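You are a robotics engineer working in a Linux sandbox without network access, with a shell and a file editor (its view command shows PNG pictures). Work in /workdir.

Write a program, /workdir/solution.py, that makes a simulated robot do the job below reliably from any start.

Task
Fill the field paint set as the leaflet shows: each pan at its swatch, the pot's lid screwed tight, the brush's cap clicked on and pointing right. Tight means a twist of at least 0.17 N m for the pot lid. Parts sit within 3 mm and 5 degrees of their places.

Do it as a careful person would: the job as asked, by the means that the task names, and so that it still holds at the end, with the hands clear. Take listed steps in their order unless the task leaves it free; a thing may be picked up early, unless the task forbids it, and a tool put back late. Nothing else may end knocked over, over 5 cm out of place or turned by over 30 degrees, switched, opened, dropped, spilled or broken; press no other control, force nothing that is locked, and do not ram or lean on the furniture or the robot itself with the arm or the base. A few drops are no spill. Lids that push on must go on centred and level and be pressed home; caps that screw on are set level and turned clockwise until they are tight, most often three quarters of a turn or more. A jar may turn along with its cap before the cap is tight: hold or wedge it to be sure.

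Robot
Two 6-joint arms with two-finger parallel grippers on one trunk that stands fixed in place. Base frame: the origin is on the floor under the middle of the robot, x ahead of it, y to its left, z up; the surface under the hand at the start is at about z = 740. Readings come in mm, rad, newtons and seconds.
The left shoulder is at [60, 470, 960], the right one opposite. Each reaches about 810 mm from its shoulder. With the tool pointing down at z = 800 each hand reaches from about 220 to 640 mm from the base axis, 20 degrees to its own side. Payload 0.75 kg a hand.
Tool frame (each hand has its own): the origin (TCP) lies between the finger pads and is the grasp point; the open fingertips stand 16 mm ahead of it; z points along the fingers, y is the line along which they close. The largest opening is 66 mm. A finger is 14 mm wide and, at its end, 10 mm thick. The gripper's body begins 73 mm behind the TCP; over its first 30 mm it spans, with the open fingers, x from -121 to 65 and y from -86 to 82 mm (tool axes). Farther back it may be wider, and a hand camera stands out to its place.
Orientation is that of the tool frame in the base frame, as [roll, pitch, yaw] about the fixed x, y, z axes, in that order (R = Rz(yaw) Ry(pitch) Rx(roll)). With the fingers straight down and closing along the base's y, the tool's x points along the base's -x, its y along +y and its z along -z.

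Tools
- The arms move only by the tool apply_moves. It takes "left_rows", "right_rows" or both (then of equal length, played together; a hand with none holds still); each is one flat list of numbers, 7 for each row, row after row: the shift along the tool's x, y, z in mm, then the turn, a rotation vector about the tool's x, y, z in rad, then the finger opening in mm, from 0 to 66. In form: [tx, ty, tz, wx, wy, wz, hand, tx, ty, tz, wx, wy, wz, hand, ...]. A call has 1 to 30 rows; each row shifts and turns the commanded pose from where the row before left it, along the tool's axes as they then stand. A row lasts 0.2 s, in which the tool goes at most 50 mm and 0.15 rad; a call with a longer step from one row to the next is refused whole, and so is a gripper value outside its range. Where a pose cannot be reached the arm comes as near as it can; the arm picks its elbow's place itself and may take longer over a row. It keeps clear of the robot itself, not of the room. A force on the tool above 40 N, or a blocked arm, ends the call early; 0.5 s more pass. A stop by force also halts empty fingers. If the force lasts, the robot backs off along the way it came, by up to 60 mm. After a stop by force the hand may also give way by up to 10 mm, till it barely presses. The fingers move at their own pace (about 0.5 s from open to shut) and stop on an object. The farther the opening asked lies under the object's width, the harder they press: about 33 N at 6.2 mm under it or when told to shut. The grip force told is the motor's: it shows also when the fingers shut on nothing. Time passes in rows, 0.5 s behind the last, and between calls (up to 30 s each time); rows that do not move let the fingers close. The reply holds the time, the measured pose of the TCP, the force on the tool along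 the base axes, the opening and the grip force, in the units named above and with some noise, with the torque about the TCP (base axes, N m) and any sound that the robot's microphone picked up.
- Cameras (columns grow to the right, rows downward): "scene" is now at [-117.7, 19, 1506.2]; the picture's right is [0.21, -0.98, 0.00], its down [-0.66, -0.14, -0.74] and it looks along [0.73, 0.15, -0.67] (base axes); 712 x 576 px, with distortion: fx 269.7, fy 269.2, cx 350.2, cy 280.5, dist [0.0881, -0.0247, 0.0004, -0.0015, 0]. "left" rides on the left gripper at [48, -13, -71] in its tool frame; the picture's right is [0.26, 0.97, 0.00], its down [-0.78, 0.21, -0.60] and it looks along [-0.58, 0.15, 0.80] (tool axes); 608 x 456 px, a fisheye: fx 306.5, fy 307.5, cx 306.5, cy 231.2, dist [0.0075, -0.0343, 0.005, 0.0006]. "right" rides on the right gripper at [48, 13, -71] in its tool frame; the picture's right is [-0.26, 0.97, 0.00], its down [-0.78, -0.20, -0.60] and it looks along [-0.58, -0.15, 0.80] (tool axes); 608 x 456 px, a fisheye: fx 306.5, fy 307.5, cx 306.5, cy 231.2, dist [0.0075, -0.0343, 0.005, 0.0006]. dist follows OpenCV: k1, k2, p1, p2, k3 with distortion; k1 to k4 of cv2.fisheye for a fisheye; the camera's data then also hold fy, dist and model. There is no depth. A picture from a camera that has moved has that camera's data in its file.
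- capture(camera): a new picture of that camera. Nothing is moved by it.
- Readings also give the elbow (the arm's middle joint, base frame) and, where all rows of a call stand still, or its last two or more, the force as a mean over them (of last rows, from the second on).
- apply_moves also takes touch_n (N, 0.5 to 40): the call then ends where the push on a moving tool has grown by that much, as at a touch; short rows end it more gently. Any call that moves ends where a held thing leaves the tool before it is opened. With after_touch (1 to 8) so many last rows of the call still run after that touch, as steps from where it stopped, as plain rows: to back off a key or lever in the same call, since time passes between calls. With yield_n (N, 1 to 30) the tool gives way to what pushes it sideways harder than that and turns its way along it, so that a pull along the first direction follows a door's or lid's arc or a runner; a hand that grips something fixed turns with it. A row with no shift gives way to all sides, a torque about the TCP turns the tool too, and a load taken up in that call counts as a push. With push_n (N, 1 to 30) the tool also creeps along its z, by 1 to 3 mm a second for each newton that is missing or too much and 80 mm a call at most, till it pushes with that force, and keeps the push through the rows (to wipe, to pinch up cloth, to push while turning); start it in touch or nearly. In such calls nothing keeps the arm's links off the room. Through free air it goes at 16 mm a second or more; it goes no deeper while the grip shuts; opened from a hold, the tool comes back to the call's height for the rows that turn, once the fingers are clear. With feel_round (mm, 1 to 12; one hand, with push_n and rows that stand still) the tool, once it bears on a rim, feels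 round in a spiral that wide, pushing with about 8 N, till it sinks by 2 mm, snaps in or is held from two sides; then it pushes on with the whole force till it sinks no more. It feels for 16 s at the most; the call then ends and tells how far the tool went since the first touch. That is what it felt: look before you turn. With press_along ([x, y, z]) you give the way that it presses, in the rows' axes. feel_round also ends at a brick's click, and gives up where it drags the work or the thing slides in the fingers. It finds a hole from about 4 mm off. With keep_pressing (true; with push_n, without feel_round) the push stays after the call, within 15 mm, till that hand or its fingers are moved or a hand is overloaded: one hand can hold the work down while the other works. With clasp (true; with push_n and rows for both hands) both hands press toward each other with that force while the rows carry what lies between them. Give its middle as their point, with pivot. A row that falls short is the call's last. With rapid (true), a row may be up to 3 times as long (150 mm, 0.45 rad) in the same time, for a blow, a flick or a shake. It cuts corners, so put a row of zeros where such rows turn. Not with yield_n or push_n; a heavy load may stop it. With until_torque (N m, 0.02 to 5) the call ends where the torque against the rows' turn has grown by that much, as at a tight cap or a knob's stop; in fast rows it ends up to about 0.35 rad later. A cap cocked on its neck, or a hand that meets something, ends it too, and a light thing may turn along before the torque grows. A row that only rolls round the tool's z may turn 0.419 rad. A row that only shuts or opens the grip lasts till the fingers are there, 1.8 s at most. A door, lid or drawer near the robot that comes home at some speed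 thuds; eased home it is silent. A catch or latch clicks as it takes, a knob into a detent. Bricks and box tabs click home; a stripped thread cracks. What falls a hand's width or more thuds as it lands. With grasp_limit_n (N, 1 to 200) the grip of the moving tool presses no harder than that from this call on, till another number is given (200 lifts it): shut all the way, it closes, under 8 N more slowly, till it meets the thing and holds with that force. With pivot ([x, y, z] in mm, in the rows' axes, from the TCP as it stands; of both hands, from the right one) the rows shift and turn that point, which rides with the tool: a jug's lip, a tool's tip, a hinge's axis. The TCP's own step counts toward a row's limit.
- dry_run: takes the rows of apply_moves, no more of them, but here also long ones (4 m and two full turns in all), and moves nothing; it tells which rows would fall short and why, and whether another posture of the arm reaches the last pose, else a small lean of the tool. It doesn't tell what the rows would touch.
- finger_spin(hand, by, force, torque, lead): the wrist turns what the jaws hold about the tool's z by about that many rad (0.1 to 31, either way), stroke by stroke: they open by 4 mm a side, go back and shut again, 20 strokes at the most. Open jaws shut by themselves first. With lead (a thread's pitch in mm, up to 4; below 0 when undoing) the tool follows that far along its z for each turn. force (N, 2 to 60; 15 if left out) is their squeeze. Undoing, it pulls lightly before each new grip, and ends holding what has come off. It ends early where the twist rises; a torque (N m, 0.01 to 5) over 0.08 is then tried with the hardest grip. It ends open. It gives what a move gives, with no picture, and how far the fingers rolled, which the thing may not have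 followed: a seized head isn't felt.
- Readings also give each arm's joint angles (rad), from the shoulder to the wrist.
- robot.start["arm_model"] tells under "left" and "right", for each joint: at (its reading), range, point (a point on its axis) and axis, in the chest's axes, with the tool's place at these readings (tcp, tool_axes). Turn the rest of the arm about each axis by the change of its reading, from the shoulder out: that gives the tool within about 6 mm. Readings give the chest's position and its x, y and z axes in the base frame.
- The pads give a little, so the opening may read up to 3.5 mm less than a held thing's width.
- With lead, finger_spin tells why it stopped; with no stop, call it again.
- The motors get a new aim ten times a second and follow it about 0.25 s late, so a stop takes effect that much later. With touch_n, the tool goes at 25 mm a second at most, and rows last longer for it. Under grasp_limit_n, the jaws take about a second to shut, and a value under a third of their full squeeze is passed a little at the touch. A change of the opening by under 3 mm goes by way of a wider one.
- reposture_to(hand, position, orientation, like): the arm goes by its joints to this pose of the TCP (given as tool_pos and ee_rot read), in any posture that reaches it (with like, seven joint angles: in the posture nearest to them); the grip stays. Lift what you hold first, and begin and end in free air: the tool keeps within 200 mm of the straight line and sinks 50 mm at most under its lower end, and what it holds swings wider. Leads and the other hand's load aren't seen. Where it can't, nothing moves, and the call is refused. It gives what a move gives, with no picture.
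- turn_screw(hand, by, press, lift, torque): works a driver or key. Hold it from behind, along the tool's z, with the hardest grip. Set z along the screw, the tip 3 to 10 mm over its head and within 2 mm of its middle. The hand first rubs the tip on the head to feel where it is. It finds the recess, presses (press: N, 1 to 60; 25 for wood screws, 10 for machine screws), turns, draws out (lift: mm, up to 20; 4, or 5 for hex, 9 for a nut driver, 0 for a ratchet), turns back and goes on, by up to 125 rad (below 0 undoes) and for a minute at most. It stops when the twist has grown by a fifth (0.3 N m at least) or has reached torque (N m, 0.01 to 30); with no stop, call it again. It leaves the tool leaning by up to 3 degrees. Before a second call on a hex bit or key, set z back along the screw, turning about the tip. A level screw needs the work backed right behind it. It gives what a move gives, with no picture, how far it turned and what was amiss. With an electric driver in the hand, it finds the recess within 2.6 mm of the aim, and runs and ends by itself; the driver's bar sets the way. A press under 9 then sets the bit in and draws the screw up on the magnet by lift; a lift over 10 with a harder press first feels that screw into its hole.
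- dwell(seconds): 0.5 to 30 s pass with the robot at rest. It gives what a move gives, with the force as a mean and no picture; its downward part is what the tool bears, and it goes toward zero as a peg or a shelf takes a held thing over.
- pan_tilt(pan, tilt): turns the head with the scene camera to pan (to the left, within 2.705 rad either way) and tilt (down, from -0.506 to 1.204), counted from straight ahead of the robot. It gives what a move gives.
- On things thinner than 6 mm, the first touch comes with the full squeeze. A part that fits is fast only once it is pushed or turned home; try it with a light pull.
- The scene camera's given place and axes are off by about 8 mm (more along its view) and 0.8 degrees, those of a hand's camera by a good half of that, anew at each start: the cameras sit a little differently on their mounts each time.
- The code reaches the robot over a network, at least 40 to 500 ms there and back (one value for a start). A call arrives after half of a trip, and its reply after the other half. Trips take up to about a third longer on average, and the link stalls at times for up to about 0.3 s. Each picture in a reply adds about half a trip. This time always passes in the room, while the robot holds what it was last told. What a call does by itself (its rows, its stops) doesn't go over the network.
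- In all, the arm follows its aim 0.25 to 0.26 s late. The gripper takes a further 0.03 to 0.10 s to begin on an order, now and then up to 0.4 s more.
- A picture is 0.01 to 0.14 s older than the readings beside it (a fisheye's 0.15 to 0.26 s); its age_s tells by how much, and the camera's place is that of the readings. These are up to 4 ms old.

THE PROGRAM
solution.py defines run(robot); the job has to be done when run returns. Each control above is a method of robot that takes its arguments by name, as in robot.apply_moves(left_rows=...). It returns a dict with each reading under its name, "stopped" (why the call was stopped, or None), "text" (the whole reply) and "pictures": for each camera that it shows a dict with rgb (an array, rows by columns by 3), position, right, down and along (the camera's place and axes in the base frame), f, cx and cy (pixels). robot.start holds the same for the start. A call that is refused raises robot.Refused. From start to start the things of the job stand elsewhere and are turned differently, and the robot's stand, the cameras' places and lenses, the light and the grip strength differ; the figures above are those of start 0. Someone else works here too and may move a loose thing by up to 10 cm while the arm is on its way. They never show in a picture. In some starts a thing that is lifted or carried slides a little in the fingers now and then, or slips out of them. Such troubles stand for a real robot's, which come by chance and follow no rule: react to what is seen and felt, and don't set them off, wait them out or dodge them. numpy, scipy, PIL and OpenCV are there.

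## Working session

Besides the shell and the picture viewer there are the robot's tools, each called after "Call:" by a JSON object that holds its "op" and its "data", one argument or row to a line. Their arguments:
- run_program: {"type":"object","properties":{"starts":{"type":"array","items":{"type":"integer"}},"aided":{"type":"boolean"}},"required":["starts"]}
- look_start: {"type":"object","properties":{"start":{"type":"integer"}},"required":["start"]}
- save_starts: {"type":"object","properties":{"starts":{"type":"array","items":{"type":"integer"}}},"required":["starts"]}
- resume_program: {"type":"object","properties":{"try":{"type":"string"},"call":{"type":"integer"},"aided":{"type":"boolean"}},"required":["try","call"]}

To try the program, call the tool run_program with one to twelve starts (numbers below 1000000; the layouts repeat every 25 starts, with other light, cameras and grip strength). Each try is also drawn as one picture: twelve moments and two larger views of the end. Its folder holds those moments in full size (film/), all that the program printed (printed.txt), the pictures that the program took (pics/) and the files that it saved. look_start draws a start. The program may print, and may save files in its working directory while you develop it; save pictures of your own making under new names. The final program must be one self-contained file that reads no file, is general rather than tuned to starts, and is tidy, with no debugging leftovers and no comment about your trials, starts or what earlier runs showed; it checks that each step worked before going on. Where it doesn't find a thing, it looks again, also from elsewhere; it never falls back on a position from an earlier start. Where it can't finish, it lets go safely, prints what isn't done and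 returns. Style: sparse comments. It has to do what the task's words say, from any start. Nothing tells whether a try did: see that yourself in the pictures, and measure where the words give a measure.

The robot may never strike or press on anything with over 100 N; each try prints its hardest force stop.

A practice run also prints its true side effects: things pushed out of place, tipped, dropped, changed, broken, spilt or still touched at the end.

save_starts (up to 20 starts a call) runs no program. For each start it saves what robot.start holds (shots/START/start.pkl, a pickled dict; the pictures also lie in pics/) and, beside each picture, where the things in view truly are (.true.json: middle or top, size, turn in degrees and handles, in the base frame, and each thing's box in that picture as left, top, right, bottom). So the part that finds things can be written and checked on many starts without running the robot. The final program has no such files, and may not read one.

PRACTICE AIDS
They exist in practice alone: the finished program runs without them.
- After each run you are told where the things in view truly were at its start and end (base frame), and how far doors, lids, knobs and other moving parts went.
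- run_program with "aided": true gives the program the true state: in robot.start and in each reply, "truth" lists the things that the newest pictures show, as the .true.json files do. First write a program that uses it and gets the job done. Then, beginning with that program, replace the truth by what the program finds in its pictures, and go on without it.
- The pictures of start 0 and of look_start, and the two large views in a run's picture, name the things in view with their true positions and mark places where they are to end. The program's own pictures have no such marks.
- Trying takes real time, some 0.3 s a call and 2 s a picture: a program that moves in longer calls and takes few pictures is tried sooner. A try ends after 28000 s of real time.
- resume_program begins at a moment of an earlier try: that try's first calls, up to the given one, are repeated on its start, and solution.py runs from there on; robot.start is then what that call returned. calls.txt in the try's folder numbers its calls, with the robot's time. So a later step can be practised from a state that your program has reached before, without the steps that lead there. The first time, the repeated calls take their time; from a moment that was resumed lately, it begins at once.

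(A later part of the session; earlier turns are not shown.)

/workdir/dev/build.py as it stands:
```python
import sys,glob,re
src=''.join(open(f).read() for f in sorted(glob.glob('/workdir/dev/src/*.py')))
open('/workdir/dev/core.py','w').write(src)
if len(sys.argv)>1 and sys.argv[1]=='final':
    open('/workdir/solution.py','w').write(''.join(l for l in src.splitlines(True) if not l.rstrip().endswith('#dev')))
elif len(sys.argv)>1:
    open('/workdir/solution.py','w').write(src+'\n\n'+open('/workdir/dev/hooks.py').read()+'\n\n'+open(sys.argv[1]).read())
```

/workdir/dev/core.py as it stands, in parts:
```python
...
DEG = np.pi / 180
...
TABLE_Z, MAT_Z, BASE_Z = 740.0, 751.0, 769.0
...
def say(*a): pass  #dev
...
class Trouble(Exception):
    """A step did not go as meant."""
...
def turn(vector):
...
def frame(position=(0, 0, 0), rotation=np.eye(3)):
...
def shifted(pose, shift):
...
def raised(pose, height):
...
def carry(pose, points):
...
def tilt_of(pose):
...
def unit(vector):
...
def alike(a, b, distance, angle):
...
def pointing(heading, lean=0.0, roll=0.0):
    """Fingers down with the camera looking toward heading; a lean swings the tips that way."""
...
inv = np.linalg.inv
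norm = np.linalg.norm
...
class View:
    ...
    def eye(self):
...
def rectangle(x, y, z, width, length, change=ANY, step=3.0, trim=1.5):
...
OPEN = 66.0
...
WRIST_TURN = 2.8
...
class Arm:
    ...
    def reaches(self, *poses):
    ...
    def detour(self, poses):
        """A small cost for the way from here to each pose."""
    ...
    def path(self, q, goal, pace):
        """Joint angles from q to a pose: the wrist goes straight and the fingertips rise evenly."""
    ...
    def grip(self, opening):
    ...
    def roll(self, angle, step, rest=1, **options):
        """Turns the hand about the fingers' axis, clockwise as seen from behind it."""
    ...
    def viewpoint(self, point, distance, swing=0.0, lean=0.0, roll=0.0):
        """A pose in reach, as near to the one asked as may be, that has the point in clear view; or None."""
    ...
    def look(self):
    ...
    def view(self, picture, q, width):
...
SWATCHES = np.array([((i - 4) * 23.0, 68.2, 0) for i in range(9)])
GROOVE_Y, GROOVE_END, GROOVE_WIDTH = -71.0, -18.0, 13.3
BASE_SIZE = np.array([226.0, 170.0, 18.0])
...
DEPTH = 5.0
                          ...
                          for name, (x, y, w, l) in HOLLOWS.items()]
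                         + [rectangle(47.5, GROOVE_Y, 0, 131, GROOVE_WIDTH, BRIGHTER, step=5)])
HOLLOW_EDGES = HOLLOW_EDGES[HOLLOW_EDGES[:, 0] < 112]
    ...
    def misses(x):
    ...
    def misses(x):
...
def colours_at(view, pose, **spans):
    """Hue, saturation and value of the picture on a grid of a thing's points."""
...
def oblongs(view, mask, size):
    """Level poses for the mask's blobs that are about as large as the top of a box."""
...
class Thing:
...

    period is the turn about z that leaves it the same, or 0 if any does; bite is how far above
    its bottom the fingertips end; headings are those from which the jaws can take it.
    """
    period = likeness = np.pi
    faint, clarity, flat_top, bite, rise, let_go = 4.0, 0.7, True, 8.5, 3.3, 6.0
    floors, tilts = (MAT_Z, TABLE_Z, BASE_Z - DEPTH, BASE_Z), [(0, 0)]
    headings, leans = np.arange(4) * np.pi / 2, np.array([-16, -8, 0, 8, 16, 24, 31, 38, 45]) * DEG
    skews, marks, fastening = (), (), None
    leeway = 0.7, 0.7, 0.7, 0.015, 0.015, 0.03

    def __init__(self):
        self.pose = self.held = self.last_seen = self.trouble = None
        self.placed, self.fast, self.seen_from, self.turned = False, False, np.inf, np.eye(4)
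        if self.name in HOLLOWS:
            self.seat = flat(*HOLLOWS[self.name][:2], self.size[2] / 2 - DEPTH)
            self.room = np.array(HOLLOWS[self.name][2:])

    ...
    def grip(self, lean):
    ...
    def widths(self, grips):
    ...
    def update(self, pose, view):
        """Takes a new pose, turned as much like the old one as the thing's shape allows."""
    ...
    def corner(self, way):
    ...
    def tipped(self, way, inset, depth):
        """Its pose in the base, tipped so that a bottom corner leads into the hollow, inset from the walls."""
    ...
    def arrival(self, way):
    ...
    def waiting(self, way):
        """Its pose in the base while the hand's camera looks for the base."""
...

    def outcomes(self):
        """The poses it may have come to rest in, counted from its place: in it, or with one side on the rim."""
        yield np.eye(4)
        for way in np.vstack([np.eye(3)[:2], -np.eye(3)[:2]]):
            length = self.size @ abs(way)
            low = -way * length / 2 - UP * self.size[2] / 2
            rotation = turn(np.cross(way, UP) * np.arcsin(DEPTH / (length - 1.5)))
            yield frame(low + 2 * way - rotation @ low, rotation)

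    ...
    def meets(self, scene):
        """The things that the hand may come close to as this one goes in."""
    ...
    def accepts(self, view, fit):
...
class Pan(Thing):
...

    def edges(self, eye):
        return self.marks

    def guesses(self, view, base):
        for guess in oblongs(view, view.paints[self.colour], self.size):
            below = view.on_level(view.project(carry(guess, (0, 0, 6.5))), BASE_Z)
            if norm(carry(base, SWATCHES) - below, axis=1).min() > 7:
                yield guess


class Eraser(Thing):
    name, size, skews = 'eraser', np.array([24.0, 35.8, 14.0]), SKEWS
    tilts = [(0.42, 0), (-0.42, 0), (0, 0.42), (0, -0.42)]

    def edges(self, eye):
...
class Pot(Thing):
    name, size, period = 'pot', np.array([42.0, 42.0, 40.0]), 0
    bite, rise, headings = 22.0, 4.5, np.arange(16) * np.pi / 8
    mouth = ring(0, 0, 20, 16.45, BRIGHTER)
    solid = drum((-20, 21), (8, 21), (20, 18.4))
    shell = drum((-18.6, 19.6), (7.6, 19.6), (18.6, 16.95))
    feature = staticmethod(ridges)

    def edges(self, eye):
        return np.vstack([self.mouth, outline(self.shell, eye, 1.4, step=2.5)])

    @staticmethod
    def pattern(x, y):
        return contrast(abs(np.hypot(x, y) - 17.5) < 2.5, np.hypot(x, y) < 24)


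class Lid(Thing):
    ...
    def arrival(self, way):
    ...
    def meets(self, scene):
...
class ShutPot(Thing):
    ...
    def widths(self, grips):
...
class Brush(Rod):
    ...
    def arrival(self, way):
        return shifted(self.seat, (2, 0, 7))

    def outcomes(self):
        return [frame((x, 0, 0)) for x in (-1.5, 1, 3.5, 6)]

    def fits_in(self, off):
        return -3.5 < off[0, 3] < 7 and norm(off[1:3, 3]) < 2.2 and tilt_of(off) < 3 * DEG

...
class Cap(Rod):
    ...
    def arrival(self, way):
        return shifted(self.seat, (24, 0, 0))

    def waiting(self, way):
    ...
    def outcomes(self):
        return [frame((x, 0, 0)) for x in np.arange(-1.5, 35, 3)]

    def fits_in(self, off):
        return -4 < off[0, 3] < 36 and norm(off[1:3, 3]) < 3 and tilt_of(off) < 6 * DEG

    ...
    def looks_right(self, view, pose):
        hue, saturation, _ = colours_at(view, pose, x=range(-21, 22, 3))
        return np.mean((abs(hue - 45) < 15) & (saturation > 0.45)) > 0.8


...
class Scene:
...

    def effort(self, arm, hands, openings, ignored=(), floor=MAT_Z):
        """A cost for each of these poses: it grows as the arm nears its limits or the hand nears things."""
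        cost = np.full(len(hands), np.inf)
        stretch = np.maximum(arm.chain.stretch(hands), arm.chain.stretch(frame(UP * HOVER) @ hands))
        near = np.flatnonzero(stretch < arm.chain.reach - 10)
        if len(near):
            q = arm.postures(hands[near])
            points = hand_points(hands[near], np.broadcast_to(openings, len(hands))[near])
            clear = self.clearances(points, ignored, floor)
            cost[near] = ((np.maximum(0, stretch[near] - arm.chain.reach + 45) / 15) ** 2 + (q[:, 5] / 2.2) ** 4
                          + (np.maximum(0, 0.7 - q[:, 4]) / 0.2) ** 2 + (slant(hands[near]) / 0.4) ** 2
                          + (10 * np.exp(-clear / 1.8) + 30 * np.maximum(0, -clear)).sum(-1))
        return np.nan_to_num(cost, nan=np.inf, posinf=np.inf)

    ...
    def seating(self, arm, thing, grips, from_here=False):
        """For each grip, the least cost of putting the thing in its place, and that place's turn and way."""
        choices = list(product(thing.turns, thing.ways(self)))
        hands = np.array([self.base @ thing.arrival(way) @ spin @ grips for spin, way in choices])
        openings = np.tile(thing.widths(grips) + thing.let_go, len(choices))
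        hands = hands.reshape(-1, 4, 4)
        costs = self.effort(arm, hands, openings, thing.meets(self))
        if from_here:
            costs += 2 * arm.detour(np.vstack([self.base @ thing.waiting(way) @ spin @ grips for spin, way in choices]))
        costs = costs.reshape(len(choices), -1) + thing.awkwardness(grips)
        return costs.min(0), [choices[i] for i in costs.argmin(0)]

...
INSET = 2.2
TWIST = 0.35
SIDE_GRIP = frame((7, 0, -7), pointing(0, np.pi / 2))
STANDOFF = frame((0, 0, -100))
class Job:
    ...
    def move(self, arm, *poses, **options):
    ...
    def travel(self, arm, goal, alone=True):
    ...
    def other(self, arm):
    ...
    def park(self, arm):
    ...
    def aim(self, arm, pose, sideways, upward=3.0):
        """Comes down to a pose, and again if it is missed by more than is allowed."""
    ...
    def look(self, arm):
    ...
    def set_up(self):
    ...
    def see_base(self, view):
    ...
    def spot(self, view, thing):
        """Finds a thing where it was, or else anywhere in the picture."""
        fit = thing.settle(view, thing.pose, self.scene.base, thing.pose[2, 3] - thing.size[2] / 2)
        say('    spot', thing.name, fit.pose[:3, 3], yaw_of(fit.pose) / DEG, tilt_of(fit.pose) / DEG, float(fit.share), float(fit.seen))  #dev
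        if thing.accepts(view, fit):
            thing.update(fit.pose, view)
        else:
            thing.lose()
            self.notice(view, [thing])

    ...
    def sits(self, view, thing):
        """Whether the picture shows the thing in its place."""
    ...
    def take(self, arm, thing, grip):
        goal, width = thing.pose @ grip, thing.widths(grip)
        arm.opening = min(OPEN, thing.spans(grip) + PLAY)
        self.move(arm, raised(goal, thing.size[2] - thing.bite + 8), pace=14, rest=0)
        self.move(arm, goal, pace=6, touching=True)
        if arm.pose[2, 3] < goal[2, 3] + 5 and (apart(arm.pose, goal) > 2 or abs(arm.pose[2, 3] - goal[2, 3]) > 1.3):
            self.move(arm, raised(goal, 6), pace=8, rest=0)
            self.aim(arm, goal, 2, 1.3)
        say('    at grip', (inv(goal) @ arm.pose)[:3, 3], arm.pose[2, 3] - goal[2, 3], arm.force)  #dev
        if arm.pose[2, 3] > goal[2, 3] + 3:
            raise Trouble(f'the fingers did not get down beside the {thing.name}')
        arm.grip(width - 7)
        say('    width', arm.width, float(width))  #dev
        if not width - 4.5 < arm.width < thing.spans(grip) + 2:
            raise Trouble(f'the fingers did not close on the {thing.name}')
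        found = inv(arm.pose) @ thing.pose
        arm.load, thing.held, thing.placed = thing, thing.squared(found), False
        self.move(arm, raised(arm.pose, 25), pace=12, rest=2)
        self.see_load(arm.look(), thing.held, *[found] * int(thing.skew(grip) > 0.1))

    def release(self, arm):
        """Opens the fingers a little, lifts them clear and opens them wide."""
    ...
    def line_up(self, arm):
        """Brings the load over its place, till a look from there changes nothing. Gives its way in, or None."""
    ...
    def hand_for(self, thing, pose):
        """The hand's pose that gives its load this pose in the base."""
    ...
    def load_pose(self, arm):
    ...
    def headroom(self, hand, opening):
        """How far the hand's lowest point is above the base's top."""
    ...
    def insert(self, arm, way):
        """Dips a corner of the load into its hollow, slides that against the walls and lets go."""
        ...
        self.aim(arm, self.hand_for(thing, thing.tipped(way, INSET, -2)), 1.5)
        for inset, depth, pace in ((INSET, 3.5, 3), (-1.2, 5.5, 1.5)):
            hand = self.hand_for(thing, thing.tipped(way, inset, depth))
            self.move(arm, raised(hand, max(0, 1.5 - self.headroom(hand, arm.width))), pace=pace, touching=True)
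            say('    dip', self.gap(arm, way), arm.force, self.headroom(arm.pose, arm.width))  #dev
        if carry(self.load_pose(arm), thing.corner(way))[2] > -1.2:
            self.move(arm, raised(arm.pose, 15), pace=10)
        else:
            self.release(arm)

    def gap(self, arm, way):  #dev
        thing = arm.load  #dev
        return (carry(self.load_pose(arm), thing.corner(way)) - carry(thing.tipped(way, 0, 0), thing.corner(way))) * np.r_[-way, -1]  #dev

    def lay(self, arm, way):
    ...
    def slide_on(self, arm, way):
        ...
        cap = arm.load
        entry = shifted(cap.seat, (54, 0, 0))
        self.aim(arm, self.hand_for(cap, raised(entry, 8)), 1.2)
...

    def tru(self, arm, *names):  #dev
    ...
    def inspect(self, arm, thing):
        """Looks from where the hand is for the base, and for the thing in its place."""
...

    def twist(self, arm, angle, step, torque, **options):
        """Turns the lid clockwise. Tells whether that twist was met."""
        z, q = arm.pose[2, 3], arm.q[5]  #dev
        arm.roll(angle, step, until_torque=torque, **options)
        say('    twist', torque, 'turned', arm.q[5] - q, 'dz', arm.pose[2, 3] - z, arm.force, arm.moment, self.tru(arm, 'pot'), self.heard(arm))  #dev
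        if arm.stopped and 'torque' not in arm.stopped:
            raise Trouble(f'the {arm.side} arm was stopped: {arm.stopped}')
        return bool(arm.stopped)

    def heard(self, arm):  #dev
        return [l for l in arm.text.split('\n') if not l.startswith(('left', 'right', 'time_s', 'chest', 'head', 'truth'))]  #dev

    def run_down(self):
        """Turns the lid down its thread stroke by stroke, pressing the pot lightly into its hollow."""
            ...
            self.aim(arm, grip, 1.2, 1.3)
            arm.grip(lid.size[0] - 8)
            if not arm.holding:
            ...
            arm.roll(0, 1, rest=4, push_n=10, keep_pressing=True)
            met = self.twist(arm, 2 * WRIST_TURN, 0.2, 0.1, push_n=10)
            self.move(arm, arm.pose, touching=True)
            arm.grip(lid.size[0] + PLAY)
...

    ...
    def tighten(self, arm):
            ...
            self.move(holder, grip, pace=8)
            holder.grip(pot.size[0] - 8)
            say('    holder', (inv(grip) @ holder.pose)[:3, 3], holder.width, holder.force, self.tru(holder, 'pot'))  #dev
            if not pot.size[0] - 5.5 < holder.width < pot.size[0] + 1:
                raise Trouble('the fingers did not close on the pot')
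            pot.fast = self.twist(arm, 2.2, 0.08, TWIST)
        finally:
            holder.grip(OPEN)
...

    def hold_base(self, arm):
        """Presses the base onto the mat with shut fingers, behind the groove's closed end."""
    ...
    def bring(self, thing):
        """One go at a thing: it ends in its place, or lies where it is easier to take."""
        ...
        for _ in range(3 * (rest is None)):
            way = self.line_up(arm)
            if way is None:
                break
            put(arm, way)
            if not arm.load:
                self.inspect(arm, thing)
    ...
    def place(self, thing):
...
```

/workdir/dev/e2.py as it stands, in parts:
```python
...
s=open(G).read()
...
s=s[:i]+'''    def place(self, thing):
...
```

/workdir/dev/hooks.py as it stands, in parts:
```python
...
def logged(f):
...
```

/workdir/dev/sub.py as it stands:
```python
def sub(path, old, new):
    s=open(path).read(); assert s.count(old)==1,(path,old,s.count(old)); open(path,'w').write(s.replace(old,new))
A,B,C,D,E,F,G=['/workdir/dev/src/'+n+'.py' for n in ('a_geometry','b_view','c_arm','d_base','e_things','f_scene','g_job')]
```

View /workdir/dev/img/a.png

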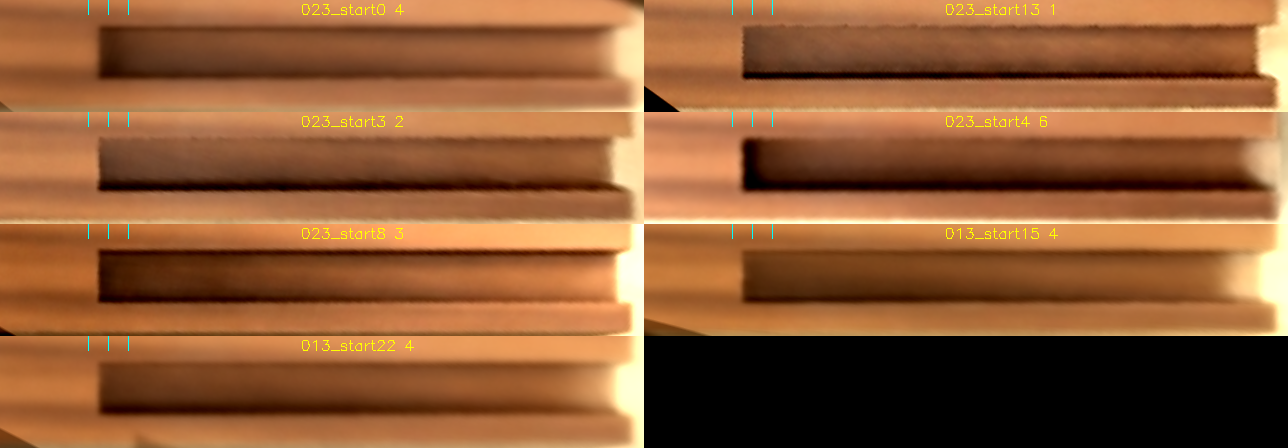

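```bash
cd /workdir/dev; export OMP_NUM_THREADS=1 OPENBLAS_NUM_THREADS=1; cat > e4.py <<'E'
from sub import *
sub(D,"-71.0, -18.0, 13.3","-71.0, -20.2, 13.3")
sub(D,"rectangle(47.5, GROOVE_Y, 0, 131, GROOVE_WIDTH","rectangle(46.4, GROOVE_Y, 0, 133.2, GROOVE_WIDTH")
# brush and cap outcomes
sub(E,"""        return shifted(self.seat, (2, 0, 7))
""","""        return shifted(self.seat, (3.5, 0, 7))
""")
sub(E,"""        return [frame((x, 0, 0)) for x in (-1.5, 1, 3.5, 6)]
""","""        return [frame((x, 0, 0)) for x in (0, 2.5, 5, 7.5)] + [frame((-3, 0, 2.5), turn((0, 4 * DEG, 0)))]
""")
sub(E,"""        return -3.5 < off[0, 3] < 7 and norm(off[1:3, 3]) < 2.2 and tilt_of(off) < 3 * DEG""",
"""        return -2 < off[0, 3] < 9 and abs(off[1, 3]) < 2.2 and off[2, 3] < 1.5 and tilt_of(off) < 5 * DEG""")
sub(E,"""        return shifted(self.seat, (24, 0, 0))
""","""        return shifted(self.seat, (26, 0, 0))

    def entry(self):
        \"\"\"Its pose in the base with the mouth in the groove, ahead of the bristles.\"\"\"
        return shifted(self.seat, (56, 0, 0))

    def stations(self, way):
        return [self.arrival(way), self.entry(), self.waiting(way)]
""")
sub(E,"np.arange(-1.5, 35, 3)","range(0, 37, 3)")
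sub(E,"-4 < off[0, 3] < 36 and","-3 < off[0, 3] < 38 and")
sub(E,"""    def outcomes(self):
        \"\"\"The poses""","""    def stations(self, way):
        return [self.arrival(way)]

    def outcomes(self):
        \"\"\"The poses""")
sub(G,"entry = shifted(cap.seat, (54, 0, 0))","entry = cap.entry()")
sub(E,"""        hue, saturation, _ = colours_at(view, pose, x=range(-21, 22, 3))
        return np.mean((abs(hue - 45) < 15) & (saturation > 0.45)) > 0.8""",
"""        hue, saturation, _ = colours_at(view, pose, x=range(-21, 22, 3), y=(-3, 0, 3))
        return ((abs(hue - 45) < 15) & (saturation > 0.45)).reshape(3, -1).any(0).mean() > 0.8""")
# pot bite, pan depth
sub(E,"bite, rise, headings = 22.0, 4.5,","bite, rise, headings = 18.0, 4.5,")
sub(E,"""    def edges(self, eye):
        return self.marks

    def guesses(self, view, base):
        for guess in oblongs(view, view.paints""","""    def edges(self, eye):
        return self.marks

    def fit_in_hand(self, view, held):
        \"\"\"Blur makes the paint look smaller and so farther off: the distance counts only after a plain slide.\"\"\"
        fit = super().fit_in_hand(view, held)
        ray, back = unit(fit.pose[:3, 3] - view.eye), (view.hand @ held - fit.pose)[:3, 3]
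        if norm(np.cross(ray, back)) < 2.2:
            fit.pose = shifted(fit.pose, ray * (back @ ray))
        return fit

    def guesses(self, view, base):
        for guess in oblongs(view, view.paints""")
sub(E,"""        self.placed, self.fast, self.seen_from, self.turned = False, False, np.inf, np.eye(4)
""","""        self.placed, self.fast, self.seen_from, self.turned = False, False, np.inf, np.eye(4)
        self.misses = {'left': 0, 'right': 0}
""")
# planner
sub(F,"def effort(self, arm, hands, openings, ignored=(), floor=MAT_Z):","def effort(self, arm, hands, openings, ignored=(), floor=MAT_Z, margin=16):")
sub(F,"stretch < arm.chain.reach - 10)","stretch < arm.chain.reach - margin)")
sub(F,"""        hands = np.array([self.base @ thing.arrival(way) @ spin @ grips for spin, way in choices])
        openings = np.tile(thing.widths(grips) + thing.let_go, len(choices))
        hands = hands.reshape(-1, 4, 4)
        costs = self.effort(arm, hands, openings, thing.meets(self))
        if from_here:
            costs += 2 * arm.detour(np.vstack([self.base @ thing.waiting(way) @ spin @ grips for spin, way in choices]))
""","""        stations = np.array([[self.base @ pose @ spin @ grips for pose in thing.stations(way)] for spin, way in choices])
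        openings = np.tile(thing.widths(grips) + thing.let_go, len(choices))
        costs = np.max([self.effort(arm, np.vstack(hands), openings, thing.meets(self), margin=9 if from_here else 20)
                        for hands in stations.swapaxes(0, 1)], 0)
        if from_here:
            costs += 2 * arm.detour(np.vstack([self.base @ thing.waiting(way) @ spin @ grips for spin, way in choices]))
        else:
            costs += 6 * thing.misses[arm.side]
""")
# spot, take
sub(G,"""        if thing.accepts(view, fit):
            thing.update(fit.pose, view)
        else:""","""        if thing.accepts(view, fit) or fit.share > 0.85 and fit.seen > 0.7 and alike(fit.pose, thing.pose, 8, np.pi):
            thing.update(fit.pose, view)
        else:""")
sub(G,"arm.grip(width - 7)","arm.grip(width - SQUEEZE)")
sub(G,"if not width - 4.5 < arm.width","if not width - thing.give < arm.width")
sub(E,"    skews, marks, fastening = (), (), None\n","    skews, marks, fastening, give = (), (), None, 4.5\n")
sub(E,"    bite, rise, headings = 18.0, 4.5, np.arange(16) * np.pi / 8\n","    bite, rise, give, headings = 18.0, 4.5, 6.5, np.arange(16) * np.pi / 8\n")
sub(G,"TWIST = 0.35\n","SQUEEZE = 14.0\nTIGHT = 0.21\n")
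sub(G,"arm.grip(lid.size[0] - 8)","arm.grip(lid.size[0] - SQUEEZE)")
sub(G,"""            way = self.line_up(arm)
            if way is None:
                break
""","""            way = self.line_up(arm)
            if way is None:
                thing.misses[arm.side] += 1
                break
""")
# insert with feedback
sub(G,"""        for inset, depth, pace in ((INSET, 3.5, 3), (-1.2, 5.5, 1.5)):
            hand = self.hand_for(thing, thing.tipped(way, inset, depth))
            self.move(arm, raised(hand, max(0, 1.5 - self.headroom(hand, arm.width))), pace=pace, touching=True)
            say('    dip', self.gap(arm, way), arm.force, self.headroom(arm.pose, arm.width))  #dev
        if carry(self.load_pose(arm), thing.corner(way))[2] > -1.2:
            self.move(arm, raised(arm.pose, 15), pace=10)
        else:
            self.release(arm)

    def gap(self, arm, way):  #dev
        thing = arm.load  #dev
        return (carry(self.load_pose(arm), thing.corner(way)) - carry(thing.tipped(way, 0, 0), thing.corner(way))) * np.r_[-way, -1]  #dev
""","""        home, inward = carry(thing.tipped(way, 0, DEPTH), thing.corner(way)), np.r_[way, -1]

        def dip(pose, pace):
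            \"\"\"Gives what the corner still lacks toward the two walls and the floor.\"\"\"
            hand = self.hand_for(thing, pose)
            self.move(arm, raised(hand, max(0, 1 - self.headroom(hand, arm.width))), pace=pace, touching=True)
            say('    dip', (home - carry(self.load_pose(arm), thing.corner(way))) * inward, arm.force, self.headroom(arm.pose, arm.width))  #dev
            return (home - carry(self.load_pose(arm), thing.corner(way))) * inward

        dip(thing.tipped(way, INSET, 3.5), 3)
        beyond = np.array([1.2, 1.2, 0.5])
        for _ in range(3):
            lack = dip(shifted(thing.tipped(way, 0, DEPTH), beyond * inward), 1.5)
            more = np.clip(lack + (0.4, 0.4, -1.2), 0, 1.5)
            if more.max() < 0.3:
                break
            beyond += more
        if lack[2] > DEPTH - 1.2:
            self.move(arm, raised(arm.pose, 15), pace=10)
        else:
            self.release(arm)
""")
# tighten
sub(G,"""            holder.grip(pot.size[0] - 8)
""","""            holder.grip(pot.size[0] - SQUEEZE)
""")
sub(G,"pot.size[0] - 5.5 < holder.width","pot.size[0] - Pot.give < holder.width")
sub(G,"""            pot.fast = self.twist(arm, 2.2, 0.08, TWIST)
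""","""            twists = [0.0, 0.0]
            while len(twists) < 16 and not pot.fast:
                arm.roll(0.14, 0.08, rest=2)
                twists.append(-arm.pose[:3, 2] @ arm.moment)
                say('    wring', twists[-1], arm.reply[arm.side + '_gripper_force'], arm.reply[holder.side + '_gripper_force'], arm.reply[holder.side + '_gripper_width'], self.tru(arm, 'pot'), self.heard(arm))  #dev
                if arm.stopped:
                    raise Trouble(f'the {arm.side} arm was stopped: {arm.stopped}')
                pot.fast = np.mean(twists[-3:]) > TIGHT
""")
sub(G,"""    def twist(self, arm, angle, step, torque, **options):
        \"\"\"Turns the lid clockwise. Tells whether that twist was met.\"\"\"
        z, q = arm.pose[2, 3], arm.q[5]  #dev
        arm.roll(angle, step, until_torque=torque, **options)
        say('    twist', torque, 'turned', arm.q[5] - q, 'dz', arm.pose[2, 3] - z, arm.force, arm.moment, self.tru(arm, 'pot'), self.heard(arm))  #dev
        if arm.stopped and 'torque' not in arm.stopped:
            raise Trouble(f'the {arm.side} arm was stopped: {arm.stopped}')
        return bool(arm.stopped)

""","")
sub(G,"""            met = self.twist(arm, 2 * WRIST_TURN, 0.2, 0.1, push_n=10)
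""","""            arm.roll(2 * WRIST_TURN, 0.2, until_torque=0.1, push_n=10)
            say('    twist', arm.force, arm.moment, self.tru(arm, 'pot'))  #dev
            met = bool(arm.stopped)
            if met and 'torque' not in arm.stopped:
                raise Trouble(f'the {arm.side} arm was stopped: {arm.stopped}')
""")
sub(G,"if not l.startswith(('left', 'right', 'time_s', 'chest', 'head', 'truth'))]  #dev\n\n    def run_down","if l.startswith('heard')]  #dev\n\n    def run_down")
E
python e4.py && python build.py && cat > x13.py <<'E'
def exp(robot):
    job = Job(robot); s = job.scene
    job.set_up()
    arm = min(job.arms, key=lambda arm: s.effort(arm, (s.base @ frame((50, GROOVE_Y, 20), pointing(np.pi / 2)))[None], 0)[0])
    job.travel(arm, s.base @ frame((50, GROOVE_Y, 45), pointing(np.pi / 2)))
    job.see_base(arm.look())
    arm.opening = 0.0
    for label, u, v, h in (('top', 42, -5, np.pi / 2), ('hollow', 76, -28, np.pi / 2), ('across', 50, GROOVE_Y, np.pi / 2), ('along', 50, GROOVE_Y, np.pi), ('top', 42, -5, np.pi)):
        p = s.base @ frame((u, v, 0), pointing(h))
        if not arm.reaches(p): p = s.base @ frame((u, v, 0), pointing(h + np.pi))
        job.move(arm, raised(arm.pose, 12), raised(p, 14)); job.aim(arm, raised(p, 4), 0.8)
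        job.move(arm, raised(p, -9), pace=2, touching=True)
        say('probe', label, carry(inv(s.base), arm.pose[:3, 3]), arm.force)
    job.move(arm, raised(arm.pose, 30)); arm.opening = OPEN
    job.place(s.brush)
    for _ in range(3):
        if not s.cap.placed: job.bring(s.cap)
    cap = s.cap
    def behind(x, z=0.0, lean=0):
        return s.base @ cap.seat @ frame((cap.size[0] / 2 + 9.7 + x, 0, z + 0.8), pointing(np.pi, lean))
    arm = min(job.arms, key=lambda arm: s.effort(arm, behind(40, 20)[None], 0)[0])
    job.hold_base(job.other(arm))
    arm.opening = OPEN
    job.travel(arm, behind(36, 35, 0.2), alone=False)
    job.inspect(arm, cap)
    gap = carry(inv(s.base @ cap.seat), cap.pose[:3, 3])[0]
    arm.opening = 0.0
    job.move(arm, behind(gap + 9, 15), pace=10, rest=0)
    job.aim(arm, behind(gap + 9), 1.5, 0.8)
    shift = 0
    for x in [14, 8, 5] + list(np.arange(3, -15, -1.5)):
        job.move(arm, behind(x, shift), pace=3, touching=True)
        miss = (inv(s.base) @ arm.pose)[:3, 3] - (inv(s.base) @ behind(0))[:3, 3]
        shift -= 0.5 * miss[2] * (x > 4)
        say('    push', x, miss, arm.force @ s.base[:3, :3], job.tru(arm, 'brush', 'base'), job.heard(arm))
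        if norm(arm.force) > 30: break
    job.move(arm, behind(15), behind(20, 30), pace=10, rest=0)
    arm.grip(OPEN)
    job.inspect(arm, cap)
    job.sits(arm.look(), s.brush)
    # pull test
    g = s.base @ cap.seat @ frame((15, 0, -0.7), pointing(np.pi))
    arm.opening = 22
    job.move(arm, raised(g, 15)); job.aim(arm, raised(g, 3), 1); job.move(arm, raised(g, -1), pace=2, touching=True)
    arm.grip(0); say('grip', arm.width)
    job.move(arm, shifted(arm.pose, s.base[:3, 0] * 15), pace=3, touching=True)
    say('pulled', arm.width, job.tru(arm, 'brush', 'base'), job.heard(arm))
    arm.grip(22); job.move(arm, raised(arm.pose, 40))
    job.move(job.other(arm), raised(job.other(arm).pose, 30), pace=10)
    job.other(arm).opening = OPEN
    job.park(job.other(arm))
    pose = arm.viewpoint(carry(s.base, (50, GROOVE_Y, 0)), 140); arm.opening = OPEN
    job.travel(arm, pose); arm.look()
run = logged(exp)
E
python build.py x13.py; python -c "import sys; sys.path.insert(0,'/workdir'); import solution"
```

```text
(no output)
```

Call:
{"op": "run_program", "data": {
  "starts": [0,13,4],
  "aided": true
}}

```text
start 0: the program ran to its end; ended at 411 s after 166 calls; force stops 0; side effects: none; picture: runs/024_start0/film.png
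truly, at the start (base frame, mm): paint set base middle [390.0, 81.0, 760.0], turned -94.0 degrees; yellow full pan middle [587.0, 93.0, 757.0], turned -85.0 degrees; orange full pan middle [525.0, -21.0, 757.0], turned 112.0 degrees; red full pan middle [590.0, 145.0, 757.0], turned -108.0 degrees; pink full pan middle [502.0, -98.0, 757.0], turned -4.0 degrees; purple full pan middle [531.0, 30.0, 757.0], turned -77.0 degrees; blue full pan middle [574.0, -99.0, 757.0], turned 111.0 degrees; teal full pan middle [551.0, 202.0, 757.0], turned -117.0 degrees; green full pan middle [597.0, 5.0, 757.0], turned -91.0 degrees; brown full pan middle [524.0, 123.0, 757.0], turned -90.0 degrees; mixing plate middle [375.0, 401.0, 753.0], turned 130.0 degrees; grey eraser middle [576.0, -49.0, 758.0], turned -95.0 degrees; water pot middle [373.0, -153.0, 771.0], turned 171.0 degrees; pocket brush middle [390.0, 241.0, 765.0], turned -94.0 degrees; pot lid middle [457.0, -166.0, 757.0], turned 62.0 degrees; brush cap middle [389.0, 306.0, 765.0], turned -94.0 degrees
truly, at the end (base frame, mm): paint set base middle [395.0, 76.0, 760.0], turned -93.0 degrees; yellow full pan middle [587.0, 93.0, 757.0], turned -85.0 degrees; orange full pan middle [526.0, -21.0, 757.0], turned 112.0 degrees; red full pan middle [591.0, 145.0, 757.0], turned -108.0 degrees; pink full pan middle [502.0, -98.0, 757.0], turned -4.0 degrees; purple full pan middle [531.0, 30.0, 757.0], turned -77.0 degrees; blue full pan middle [574.0, -99.0, 757.0], turned 111.0 degrees; teal full pan middle [552.0, 202.0, 757.0], turned -117.0 degrees; green full pan middle [598.0, 5.0, 757.0], turned -91.0 degrees; brown full pan middle [524.0, 123.0, 757.0], turned -90.0 degrees; mixing plate middle [375.0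, 401.0, 753.0], turned 130.0 degrees; grey eraser middle [576.0, -49.0, 758.0], turned -95.0 degrees; water pot middle [373.0, -154.0, 771.0], turned 171.0 degrees; pocket brush middle [321.0, 28.0, 770.0], turned 177.0 degrees; pot lid middle [457.0, -167.0, 757.0], turned 62.0 degrees; brush cap middle [319.0, -11.0, 770.0], turned 177.0 degrees

start 13: the program ran to its end; ended at 482 s after 160 calls; force stops 1, the hardest at 40 N; side effects: fp base is still touched; picture: runs/024_start13/film.png
truly, at the start (base frame, mm): paint set base middle [340.0, -60.0, 760.0], turned -90.0 degrees; yellow full pan middle [519.0, -36.0, 757.0], turned -75.0 degrees; orange full pan middle [470.0, -112.0, 757.0], turned -81.0 degrees; red full pan middle [545.0, 16.0, 757.0], turned -24.0 degrees; pink full pan middle [470.0, -164.0, 757.0], turned -86.0 degrees; purple full pan middle [470.0, -60.0, 757.0], turned -104.0 degrees; blue full pan middle [499.0, -213.0, 757.0], turned 56.0 degrees; teal full pan middle [470.0, 44.0, 757.0], turned -81.0 degrees; green full pan middle [535.0, -86.0, 757.0], turned -86.0 degrees; brown full pan middle [470.0, -8.0, 757.0], turned -86.0 degrees; mixing plate middle [411.0, 168.0, 758.0], turned -45.0 degrees; grey eraser middle [521.0, -361.0, 747.0], turned 172.0 degrees; water pot middle [347.0, -272.0, 771.0], turned 81.0 degrees; pocket brush middle [328.0, 99.0, 765.0], turned -90.0 degrees; pot lid middle [455.0, -286.0, 757.0], turned -106.0 degrees; brush cap middle [322.0, 164.0, 765.0], turned -90.0 degrees
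truly, at the end (base frame, mm): paint set base middle [360.0, -125.0, 760.0], turned -88.0 degrees; yellow full pan middle [519.0, -36.0, 757.0], turned -75.0 degrees; orange full pan middle [470.0, -112.0, 757.0], turned -81.0 degrees; red full pan middle [545.0, 16.0, 757.0], turned -24.0 degrees; pink full pan middle [470.0, -164.0, 757.0], turned -86.0 degrees; purple full pan middle [470.0, -60.0, 757.0], turned -104.0 degrees; blue full pan middle [499.0, -213.0, 757.0], turned 56.0 degrees; teal full pan middle [470.0, 44.0, 757.0], turned -81.0 degrees; green full pan middle [535.0, -86.0, 757.0], turned -86.0 degrees; brown full pan middle [470.0, -8.0, 757.0], turned -86.0 degrees; mixing plate middle [411.0, 168.0, 758.0], turned -45.0 degrees; grey eraser middle [521.0, -361.0, 747.0], turned 172.0 degrees; water pot middle [347.0, -272.0, 771.0], turned 81.0 degrees; pocket brush middle [290.0, -166.0, 770.0], turned -178.0 degrees; pot lid middle [455.0, -286.0, 757.0], turned -106.0 degrees; brush cap middle [292.0, -205.0, 770.0], turned -178.0 degrees
  File "solution.py", line 1472, in aim
    self.move(arm, *[raised(pose, 6)] * (attempt > 0), pose, pace=8)
    ~~~~~~~~~^^^^^^^^^^^^^^^^^^^^^^^^^^^^^^^^^^^^^^^^^^^^^^^^^^^^^^^
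  File "solution.py", line 2172, in _logged_move
    return _move(self, *a, **k)
  File "solution.py", line 1434, in move
    raise Trouble(f'the {arm.side} arm was stopped: {arm.stopped}')
<run_path>.Trouble: the right arm was stopped: stopped in row 3 (right hand): the force on the tool passed its limit at 40 N (the readings are from after the stop) (hand on the other arm); the commanded pose is now the measured one

start 4: the program ran to its end; ended at 460 s after 164 calls; force stops 0; side effects: fp base is still touched; picture: runs/024_start4/film.png
truly, at the start (base frame, mm): paint set base middle [349.0, -88.0, 760.0], turned 94.0 degrees; yellow full pan middle [573.0, -9.0, 757.0], turned -79.0 degrees; orange full pan middle [511.0, -89.0, 757.0], turned -79.0 degrees; red full pan middle [556.0, 91.0, 757.0], turned 83.0 degrees; pink full pan middle [517.0, -213.0, 757.0], turned -70.0 degrees; purple full pan middle [509.0, -37.0, 757.0], turned -102.0 degrees; blue full pan middle [533.0, -144.0, 757.0], turned -72.0 degrees; teal full pan middle [459.0, 98.0, 757.0], turned 79.0 degrees; green full pan middle [575.0, -61.0, 757.0], turned -84.0 degrees; brown full pan middle [508.0, 14.0, 757.0], turned -84.0 degrees; mixing plate middle [417.0, 259.0, 755.0], turned 145.0 degrees; grey eraser middle [575.0, 45.0, 758.0], turned -163.0 degrees; water pot middle [350.0, -279.0, 771.0], turned -38.0 degrees; pocket brush middle [362.0, 117.0, 765.0], turned -88.0 degrees; pot lid middle [451.0, -240.0, 757.0], turned -88.0 degrees; brush cap middle [354.0, 182.0, 765.0], turned -88.0 degrees
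truly, at the end (base frame, mm): paint set base middle [351.0, -88.0, 760.0], turned 92.0 degrees; yellow full pan middle [574.0, -9.0, 757.0], turned -79.0 degrees; orange full pan middle [511.0, -89.0, 757.0], turned -79.0 degrees; red full pan middle [556.0, 91.0, 757.0], turned 83.0 degrees; pink full pan middle [517.0, -213.0, 757.0], turned -70.0 degrees; purple full pan middle [510.0, -37.0, 757.0], turned -102.0 degrees; blue full pan middle [533.0, -144.0, 757.0], turned -72.0 degrees; teal full pan middle [459.0, 98.0, 757.0], turned 79.0 degrees; green full pan middle [575.0, -61.0, 757.0], turned -84.0 degrees; brown full pan middle [508.0, 15.0, 757.0], turned -84.0 degrees; mixing plate middle [418.0, 259.0, 755.0], turned 145.0 degrees; grey eraser middle [575.0, 45.0, 758.0], turned -163.0 degrees; water pot middle [350.0, -279.0, 771.0], turned -38.0 degrees; pocket brush middle [421.0, -47.0, 770.0], turned 2.0 degrees; pot lid middle [451.0, -239.0, 757.0], turned -88.0 degrees; brush cap middle [420.0, -8.0, 770.0], turned 2.0 degrees
b.move(arm, raised(g, -1), pace=2, touching=True)
    ~~~~~~~~^^^^^^^^^^^^^^^^^^^^
  File "solution.py", line 2172, in _logged_move
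    return _move(self, *a, **k)
  File "solution.py", line 1432, in move
    arm.go(*poses, **options)
    ~~~~~~^^^^^^^^^^^^^^^^^^^
  File "solution.py", line 479, in go
    postures += list(self.path(postures[-1], pose, pace))
                     ~~~~~~~~~^^^^^^^^^^^^^^^^^^^^^^^^^^
  File "solution.py", line 455, in path
    raise Trouble(f'the {self.side} hand cannot reach {goal[:3, 3].round()}')
<run_path>.Trouble: the left hand cannot reach [427.   0. 784.]
```

```bash
cd /workdir/runs; for r in 024_start0 024_start13 024_start4; do echo $r; grep "probe\|push\|slid\|hold \|sits \|STOPPED\|TROUBLE\|grip \|pulled" $r/log.txt | grep -v "at grip" | cut -c1-200 | sed 's/\.0,/,/g; s/\.0\]/]/g'; done
```

```text
024_start0
 56  294s probe top [44.3  -3.61  0.69] [-5.9  5.1 12.9]
 63  310s probe hollow [ 78.22 -27.41  -4.38] [-6.9  8.9  7.8]
 69  327s probe across [ 51.53 -70.29   0.52] [-3.   4.6 19.6]
 73  343s probe along [ 52.88 -68.8    0.46] [-7.  11.3 14.5]
 77  356s probe top [42.36 -5.48  0.33] [-4.7  6.5 16. ]
 93  405s   sits brush [3.64 0.39 0.19] [0.21 0.79 0.36] 0.88 1.00 93
124  528s     slid [ 0.58 -0.78  0.38] [ 2.5 -6.4 -1.8] base [395, 76, 760] y-93 t0 | brush [322, 40, 770] y178 t90 | cap [319, -23, 770] y177 t93
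128  535s   sits cap [26.35  0.57  0.41] [-0.04 -1.13 -0.43] 0.97 1.00 128
131  548s     hold [-97.56 -68.02  -0.16] [-5.1  6.2 27.6] base [395, 76, 760] y-93 t0
133  562s   sits cap [26.33  0.69  0.01] [0.07 0.34 0.54] 0.67 1.00 133
137  587s     push 14 [14.53  1.46 -0.44] [ 3.96 -1.34  0.71] base [395, 76, 760] y-93 t0 | brush [322, 40, 770] y177 t90 | cap [320, -11, 770] y179 t90 []
138  592s     push 8 [7.56 1.45 0.62] [ 3.89 -2.15  0.71] base [395, 76, 760] y-93 t0 | brush [322, 40, 770] y177 t90 | cap [320, -4, 770] y178 t90 []
139  596s     push 5 [5.09 1.02 0.72] [ 3.66 -1.55  1.01] base [395, 76, 760] y-93 t0 | brush [322, 40, 770] y177 t90 | cap [320, -1, 770] y178 t90 []
140  599s     push 3.00 [ 2.36  1.14 -0.5 ] [ 3.78 -1.85  0.91] base [395, 76, 760] y-93 t0 | brush [322, 41, 770] y177 t90 | cap [320, 1, 770] y177 t90 []
141  601s     push 1.50 [ 2.4   0.76 -0.39] [ 4.5  -2.32  0.71] base [395, 76, 760] y-93 t0 | brush [322, 42, 770] y177 t90 | cap [320, 1, 770] y177 t90 []
142  606s     push 0.00 [ 1.9   1.24 -1.41] [ 6.65 -3.54  1.31] base [395, 76, 760] y-93 t0 | brush [322, 42, 770] y177 t90 | cap [320, 2, 770] y178 t90 []
143  610s     push -1.50 [ 1.41  2.05 -1.81] [10.25 -3.69  1.52] base [395, 76, 760] y-93 t0 | brush [322, 42, 770] y177 t90 | cap [321, 2, 770] y178 t90 []
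144  615s     push -3.00 [ 1.13  2.45 -1.39] [ 9.61 -2.42 -1.49] base [395, 76, 760] y-93 t0 | brush [322, 42, 770] y178 t90 | cap [321, 2, 770] y178 t90 []
145  621s     push -4.50 [ 1.19  2.76 -2.09] [15.29 -4.59  5.22] base [395, 76, 760] y-93 t0 | brush [322, 42, 770] y177 t90 | cap [321, 2, 770] y178 t90 []
146  627s     push -6.00 [ 1.02  2.76 -2.  ] [15.77 -4.26  8.12] base [395, 76, 760] y-93 t0 | brush [322, 42, 770] y177 t90 | cap [321, 2, 770] y178 t90 []
147  635s     push -7.50 [ 0.26  3.11 -2.12] [19.28 -6.92  8.53] base [395, 76, 760] y-93 t0 | brush [322, 42, 770] y178 t90 | cap [321, 3, 770] y178 t90 ['heard: snap']
148  642s     push -9.00 [ 0.01  3.29 -2.15] [21.41 -7.64  9.33] base [395, 76, 760] y-93 t0 | brush [323, 42, 770] y178 t90 | cap [321, 3, 770] y178 t90 []
149  649s     push -10.50 [ 0.04  3.29 -1.97] [22.21 -7.6  12.23] base [395, 76, 760] y-93 t0 | brush [323, 42, 770] y178 t90 | cap [321, 3, 770] y178 t90 []
150  657s     push -12.00 [-0.03  3.28 -1.96] [26.39 -9.44 10.64] base [395, 76, 760] y-93 t0 | brush [323, 42, 770] y178 t90 | cap [321, 3, 770] y178 t90 []
151  665s     push -13.50 [ 0.03  3.43 -1.94] [ 27.11 -10.11  10.94] base [395, 76, 760] y-93 t0 | brush [323, 42, 770] y178 t90 | cap [321, 3, 770] y178 t90 []
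154  683s   sits cap [ 0.26 -0.11 -0.05] [-0.11  1.07  1.06] 0.48 1.00 154
155  687s   sits brush [ 4.56 -0.71  2.15] [0.12 1.28 0.58] 0.57 1.00 155
159  707s grip 10.70
160  715s pulled 10.70 base [395, 76, 760] y-93 t0 | brush [321, 28, 770] y177 t90 | cap [319, -11, 770] y177 t90 []
024_start13
 43  282s probe top [42.74 -4.56  0.3 ] [-8.5 -9.6 27.5]
 46  290s probe hollow [ 76.08 -29.24  -4.51] [-5.5 -5.3 18.8]
 50  302s probe across [ 50.81 -70.28   0.51] [ -6.  -10.5  29.3]
 53  317s probe along [ 49.83 -70.22   0.65] [-7.8 -7.8 31.5]
 58  336s probe top [43.36 -4.59  0.13] [-10.9 -12.3  23.6]
 75  399s   sits brush [-0.59 -1.17  2.53] [0.04 1.62 0.15] 0.74 1.00 75
 91  456s   sits brush [3.58 0.69 0.58] [0.23 1.66 0.32] 0.90 0.94 91
124  607s     slid [1.26 0.01 0.49] [-0.7 -3.6  2.1] base [359, -126, 760] y-88 t0 | brush [291, -170, 770] y-178 t90 | cap [293, -232, 770] y-178 t90
128  618s   sits cap [26.41 -0.   -0.02] [ 0.15  0.56 -0.01] 0.72 1.00 128
132  640s     hold [-98.19 -68.86   0.24] [-5.1 10.4 14.4] base [359, -125, 760] y-88 t0
134  661s   sits cap [26.26  0.18 -0.11] [ 0.17  0.84 -0.07] 0.54 1.00 134
138  695s     push 14 [13.52 -1.41 -1.05] [ 0.83 -1.54  0.51] base [359, -125, 760] y-88 t0 | brush [291, -169, 770] y-178 t90 | cap [292, -218, 770] y-178 t90 []
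139  702s     push 8 [ 8.53 -0.49 -0.03] [ 2.51 -1.92  0.2 ] base [359, -125, 760] y-88 t0 | brush [291, -169, 770] y-178 t90 | cap [292, -213, 770] y-178 t90 []
140  709s     push 5 [ 6.33 -0.11 -0.35] [ 2.02 -1.7   0.2 ] base [359, -125, 760] y-88 t0 | brush [291, -169, 770] y-178 t90 | cap [292, -210, 770] y-178 t90 []
141  718s     push 3.00 [ 3.94  0.18 -0.21] [ 2.49 -2.42  0.61] base [359, -125, 760] y-88 t0 | brush [291, -167, 770] y-178 t90 | cap [292, -208, 770] y-178 t90 []
142  724s     push 1.50 [ 1.91 -0.05  0.28] [ 1.89 -0.1  -1.7 ] base [359, -125, 760] y-88 t0 | brush [291, -166, 770] y-178 t90 | cap [292, -206, 770] y-177 t90 []
143  728s     push 0.00 [1.72 0.41 0.67] [ 5.5  -1.98 -2.8 ] base [359, -125, 760] y-88 t0 | brush [291, -166, 770] y-178 t90 | cap [292, -206, 770] y-177 t89 []
144  733s     push -1.50 [ 1.94  0.01 -0.1 ] [ 6.18 -2.69  1.4 ] base [359, -125, 760] y-88 t0 | brush [291, -166, 770] y-178 t90 | cap [292, -206, 770] y-178 t90 []
145  739s     push -3.00 [ 1.83  0.23 -1.49] [ 8.49 -2.87  5.69] base [359, -125, 760] y-88 t0 | brush [291, -166, 770] y-178 t90 | cap [292, -206, 770] y-178 t90 []
146  746s     push -4.50 [ 1.57  0.81 -1.2 ] [ 7.75 -1.08 -1.71] base [359, -125, 760] y-88 t0 | brush [290, -166, 770] y-178 t90 | cap [292, -206, 770] y-177 t90 []
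147  752s     push -6.00 [ 0.6   0.91 -0.39] [ 8.33  0.4  -1.02] base [359, -125, 760] y-88 t0 | brush [291, -166, 770] y-178 t89 | cap [292, -205, 771] y-177 t89 ['heard: snap']
148  757s     push -7.50 [ 0.47  1.35 -0.  ] [13.76 -3.07 -1.62] base [359, -125, 760] y-88 t0 | brush [291, -166, 770] y-177 t89 | cap [293, -205, 771] y-177 t89 []
149  764s     push -9.00 [ 0.73  0.93 -1.28] [16.79 -3.07  6.57] base [359, -125, 760] y-88 t0 | brush [291, -166, 770] y-178 t90 | cap [292, -205, 770] y-178 t90 []
150  772s     push -10.50 [ 0.59  1.09 -1.28] [17.06 -3.5   4.08] base [359, -125, 760] y-88 t0 | brush [291, -166, 770] y-178 t90 | cap [292, -205, 770] y-178 t90 []
151  778s     push -12.00 [ 0.96  1.62 -1.57] [17.84 -2.29 11.57] base [359, -125, 760] y-88 t0 | brush [291, -166, 770] y-178 t90 | cap [292, -205, 770] y-178 t90 []
152  785s     push -13.50 [ 0.67  1.77 -1.55] [20.94 -4.17  6.07] base [359, -125, 760] y-88 t0 | brush [291, -166, 770] y-178 t90 | cap [293, -205, 770] y-177 t90 []
155  800s   sits cap [ 0.28  0.27 -0.06] [-0.14  0.97  0.56] 0.54 1.00 155
156  805s   sits brush [ 4.89 -0.44  2.14] [0.14 1.62 0.22] 0.58 1.00 156
160  827s STOPPED apply_moves stopped in row 3 (right hand): the force on the tool passed its limit at 40 N (the readings are from after the stop) (hand on the other arm); the commanded pose is now th
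024_start4
 68  355s probe top [42.7  -5.91 -0.93] [-6.6 -9.3 12. ]
 71  365s probe hollow [ 76.49 -28.38  -5.79] [-1.6 -1.7 12. ]
 76  381s probe across [ 49.64 -71.34  -1.08] [-5.2 -8.1 14.9]
 81  406s probe along [ 50.3  -71.31  -1.08] [-7.6 -8.8 12.3]
 84  417s probe top [42.74 -5.78 -0.94] [-2.1 -4.7 16.3]
101  469s   sits brush [ 4.3  -0.13  0.43] [0.12 0.15 0.05] 0.95 1.00 101
132  600s     slid [ 3.89 -0.51  0.47] [-4.1  4.5  1.6] base [351, -88, 760] y92 t0 | brush [420, -43, 770] y2 t90 | cap [418, 21, 770] y2 t91
136  607s   sits cap [29.4  -0.37 -0.  ] [-0.01 -0.1  -0.21] 0.87 1.00 136
140  623s     hold [-97.31 -70.02   1.  ] [-6.5 -6.4 25.2] base [351, -88, 760] y92 t0
142  647s   sits cap [29.72 -0.53  0.02] [ 0.21  0.62 -0.05] 0.86 1.00 142
146  683s     push 14 [16.11 -0.38 -0.78] [6.63 5.25 0.69] base [351, -88, 760] y92 t0 | brush [420, -43, 770] y2 t90 | cap [419, 8, 770] y2 t90 []
147  690s     push 8 [12.4  -0.39 -1.05] [9.86 6.47 1.88] base [351, -88, 760] y92 t0 | brush [420, -43, 770] y2 t90 | cap [419, 4, 770] y2 t90 []
148  698s     push 5 [12.28 -1.29 -2.32] [7.64 1.62 2.59] base [351, -88, 760] y92 t0 | brush [421, -43, 770] y2 t90 | cap [419, 4, 770] y2 t90 []
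149  705s     push 3.00 [3.84 0.38 0.08] [4.59 3.89 0.99] base [351, -88, 760] y92 t0 | brush [420, -45, 770] y3 t90 | cap [419, -4, 770] y3 t90 []
150  710s     push 1.50 [ 1.31 -0.83  2.66] [ 5.99  3.86 -0.61] base [351, -88, 760] y92 t0 | brush [421, -47, 770] y2 t90 | cap [419, -7, 770] y2 t90 []
151  713s     push 0.00 [ 1.15 -0.82  1.63] [7.39 3.93 0.09] base [351, -88, 760] y92 t0 | brush [421, -48, 770] y2 t90 | cap [419, -7, 770] y2 t90 []
152  717s     push -1.50 [ 1.31 -0.97  0.89] [9.31 4.38 2.28] base [351, -88, 760] y92 t0 | brush [421, -48, 770] y2 t90 | cap [419, -7, 770] y2 t90 []
153  724s     push -3.00 [1.04 0.05 0.11] [9.95 6.27 0.48] base [351, -88, 760] y92 t0 | brush [421, -48, 770] y2 t90 | cap [419, -7, 770] y2 t90 []
154  729s     push -4.50 [ 0.8  -0.55  0.07] [7.05 2.04 2.19] base [351, -88, 760] y92 t0 | brush [421, -48, 770] y2 t90 | cap [420, -7, 770] y2 t90 []
155  735s     push -6.00 [ 0.58 -2.82 -1.36] [16.27  6.92  2.17] base [351, -88, 760] y92 t0 | brush [421, -48, 770] y2 t90 | cap [420, -7, 770] y2 t90 []
156  741s     push -7.50 [ 0.27 -3.84 -0.56] [14.25  6.17 -0.13] base [351, -88, 760] y92 t0 | brush [421, -48, 770] y2 t90 | cap [420, -7, 770] y2 t89 []
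157  747s     push -9.00 [ 0.28 -4.84 -0.68] [15.78  7.33  2.07] base [351, -88, 760] y92 t0 | brush [421, -48, 770] y2 t90 | cap [420, -7, 771] y0 t88 []
158  753s     push -10.50 [-0.44 -5.73 -1.07] [12.58  2.91  2.58] base [351, -88, 760] y92 t0 | brush [421, -48, 771] y1 t89 | cap [420, -8, 771] y1 t89 ['heard: snap']
159  759s     push -12.00 [-0.66 -6.24 -1.53] [16.05  5.93  4.67] base [351, -88, 760] y92 t0 | brush [421, -48, 771] y1 t89 | cap [420, -8, 771] y1 t89 []
160  765s     push -13.50 [-0.97 -6.97 -1.49] [23.44  9.75  5.26] base [351, -88, 760] y92 t0 | brush [422, -48, 771] y1 t89 | cap [421, -8, 771] y1 t89 []
163  779s   sits cap [ 0.12 -0.51  0.06] [-0.15  2.82 -0.15] 0.78 1.00 163
164  783s   sits brush [1.71 0.02 0.31] [ 0.16  1.59 -0.26] 0.73 1.00 164
```

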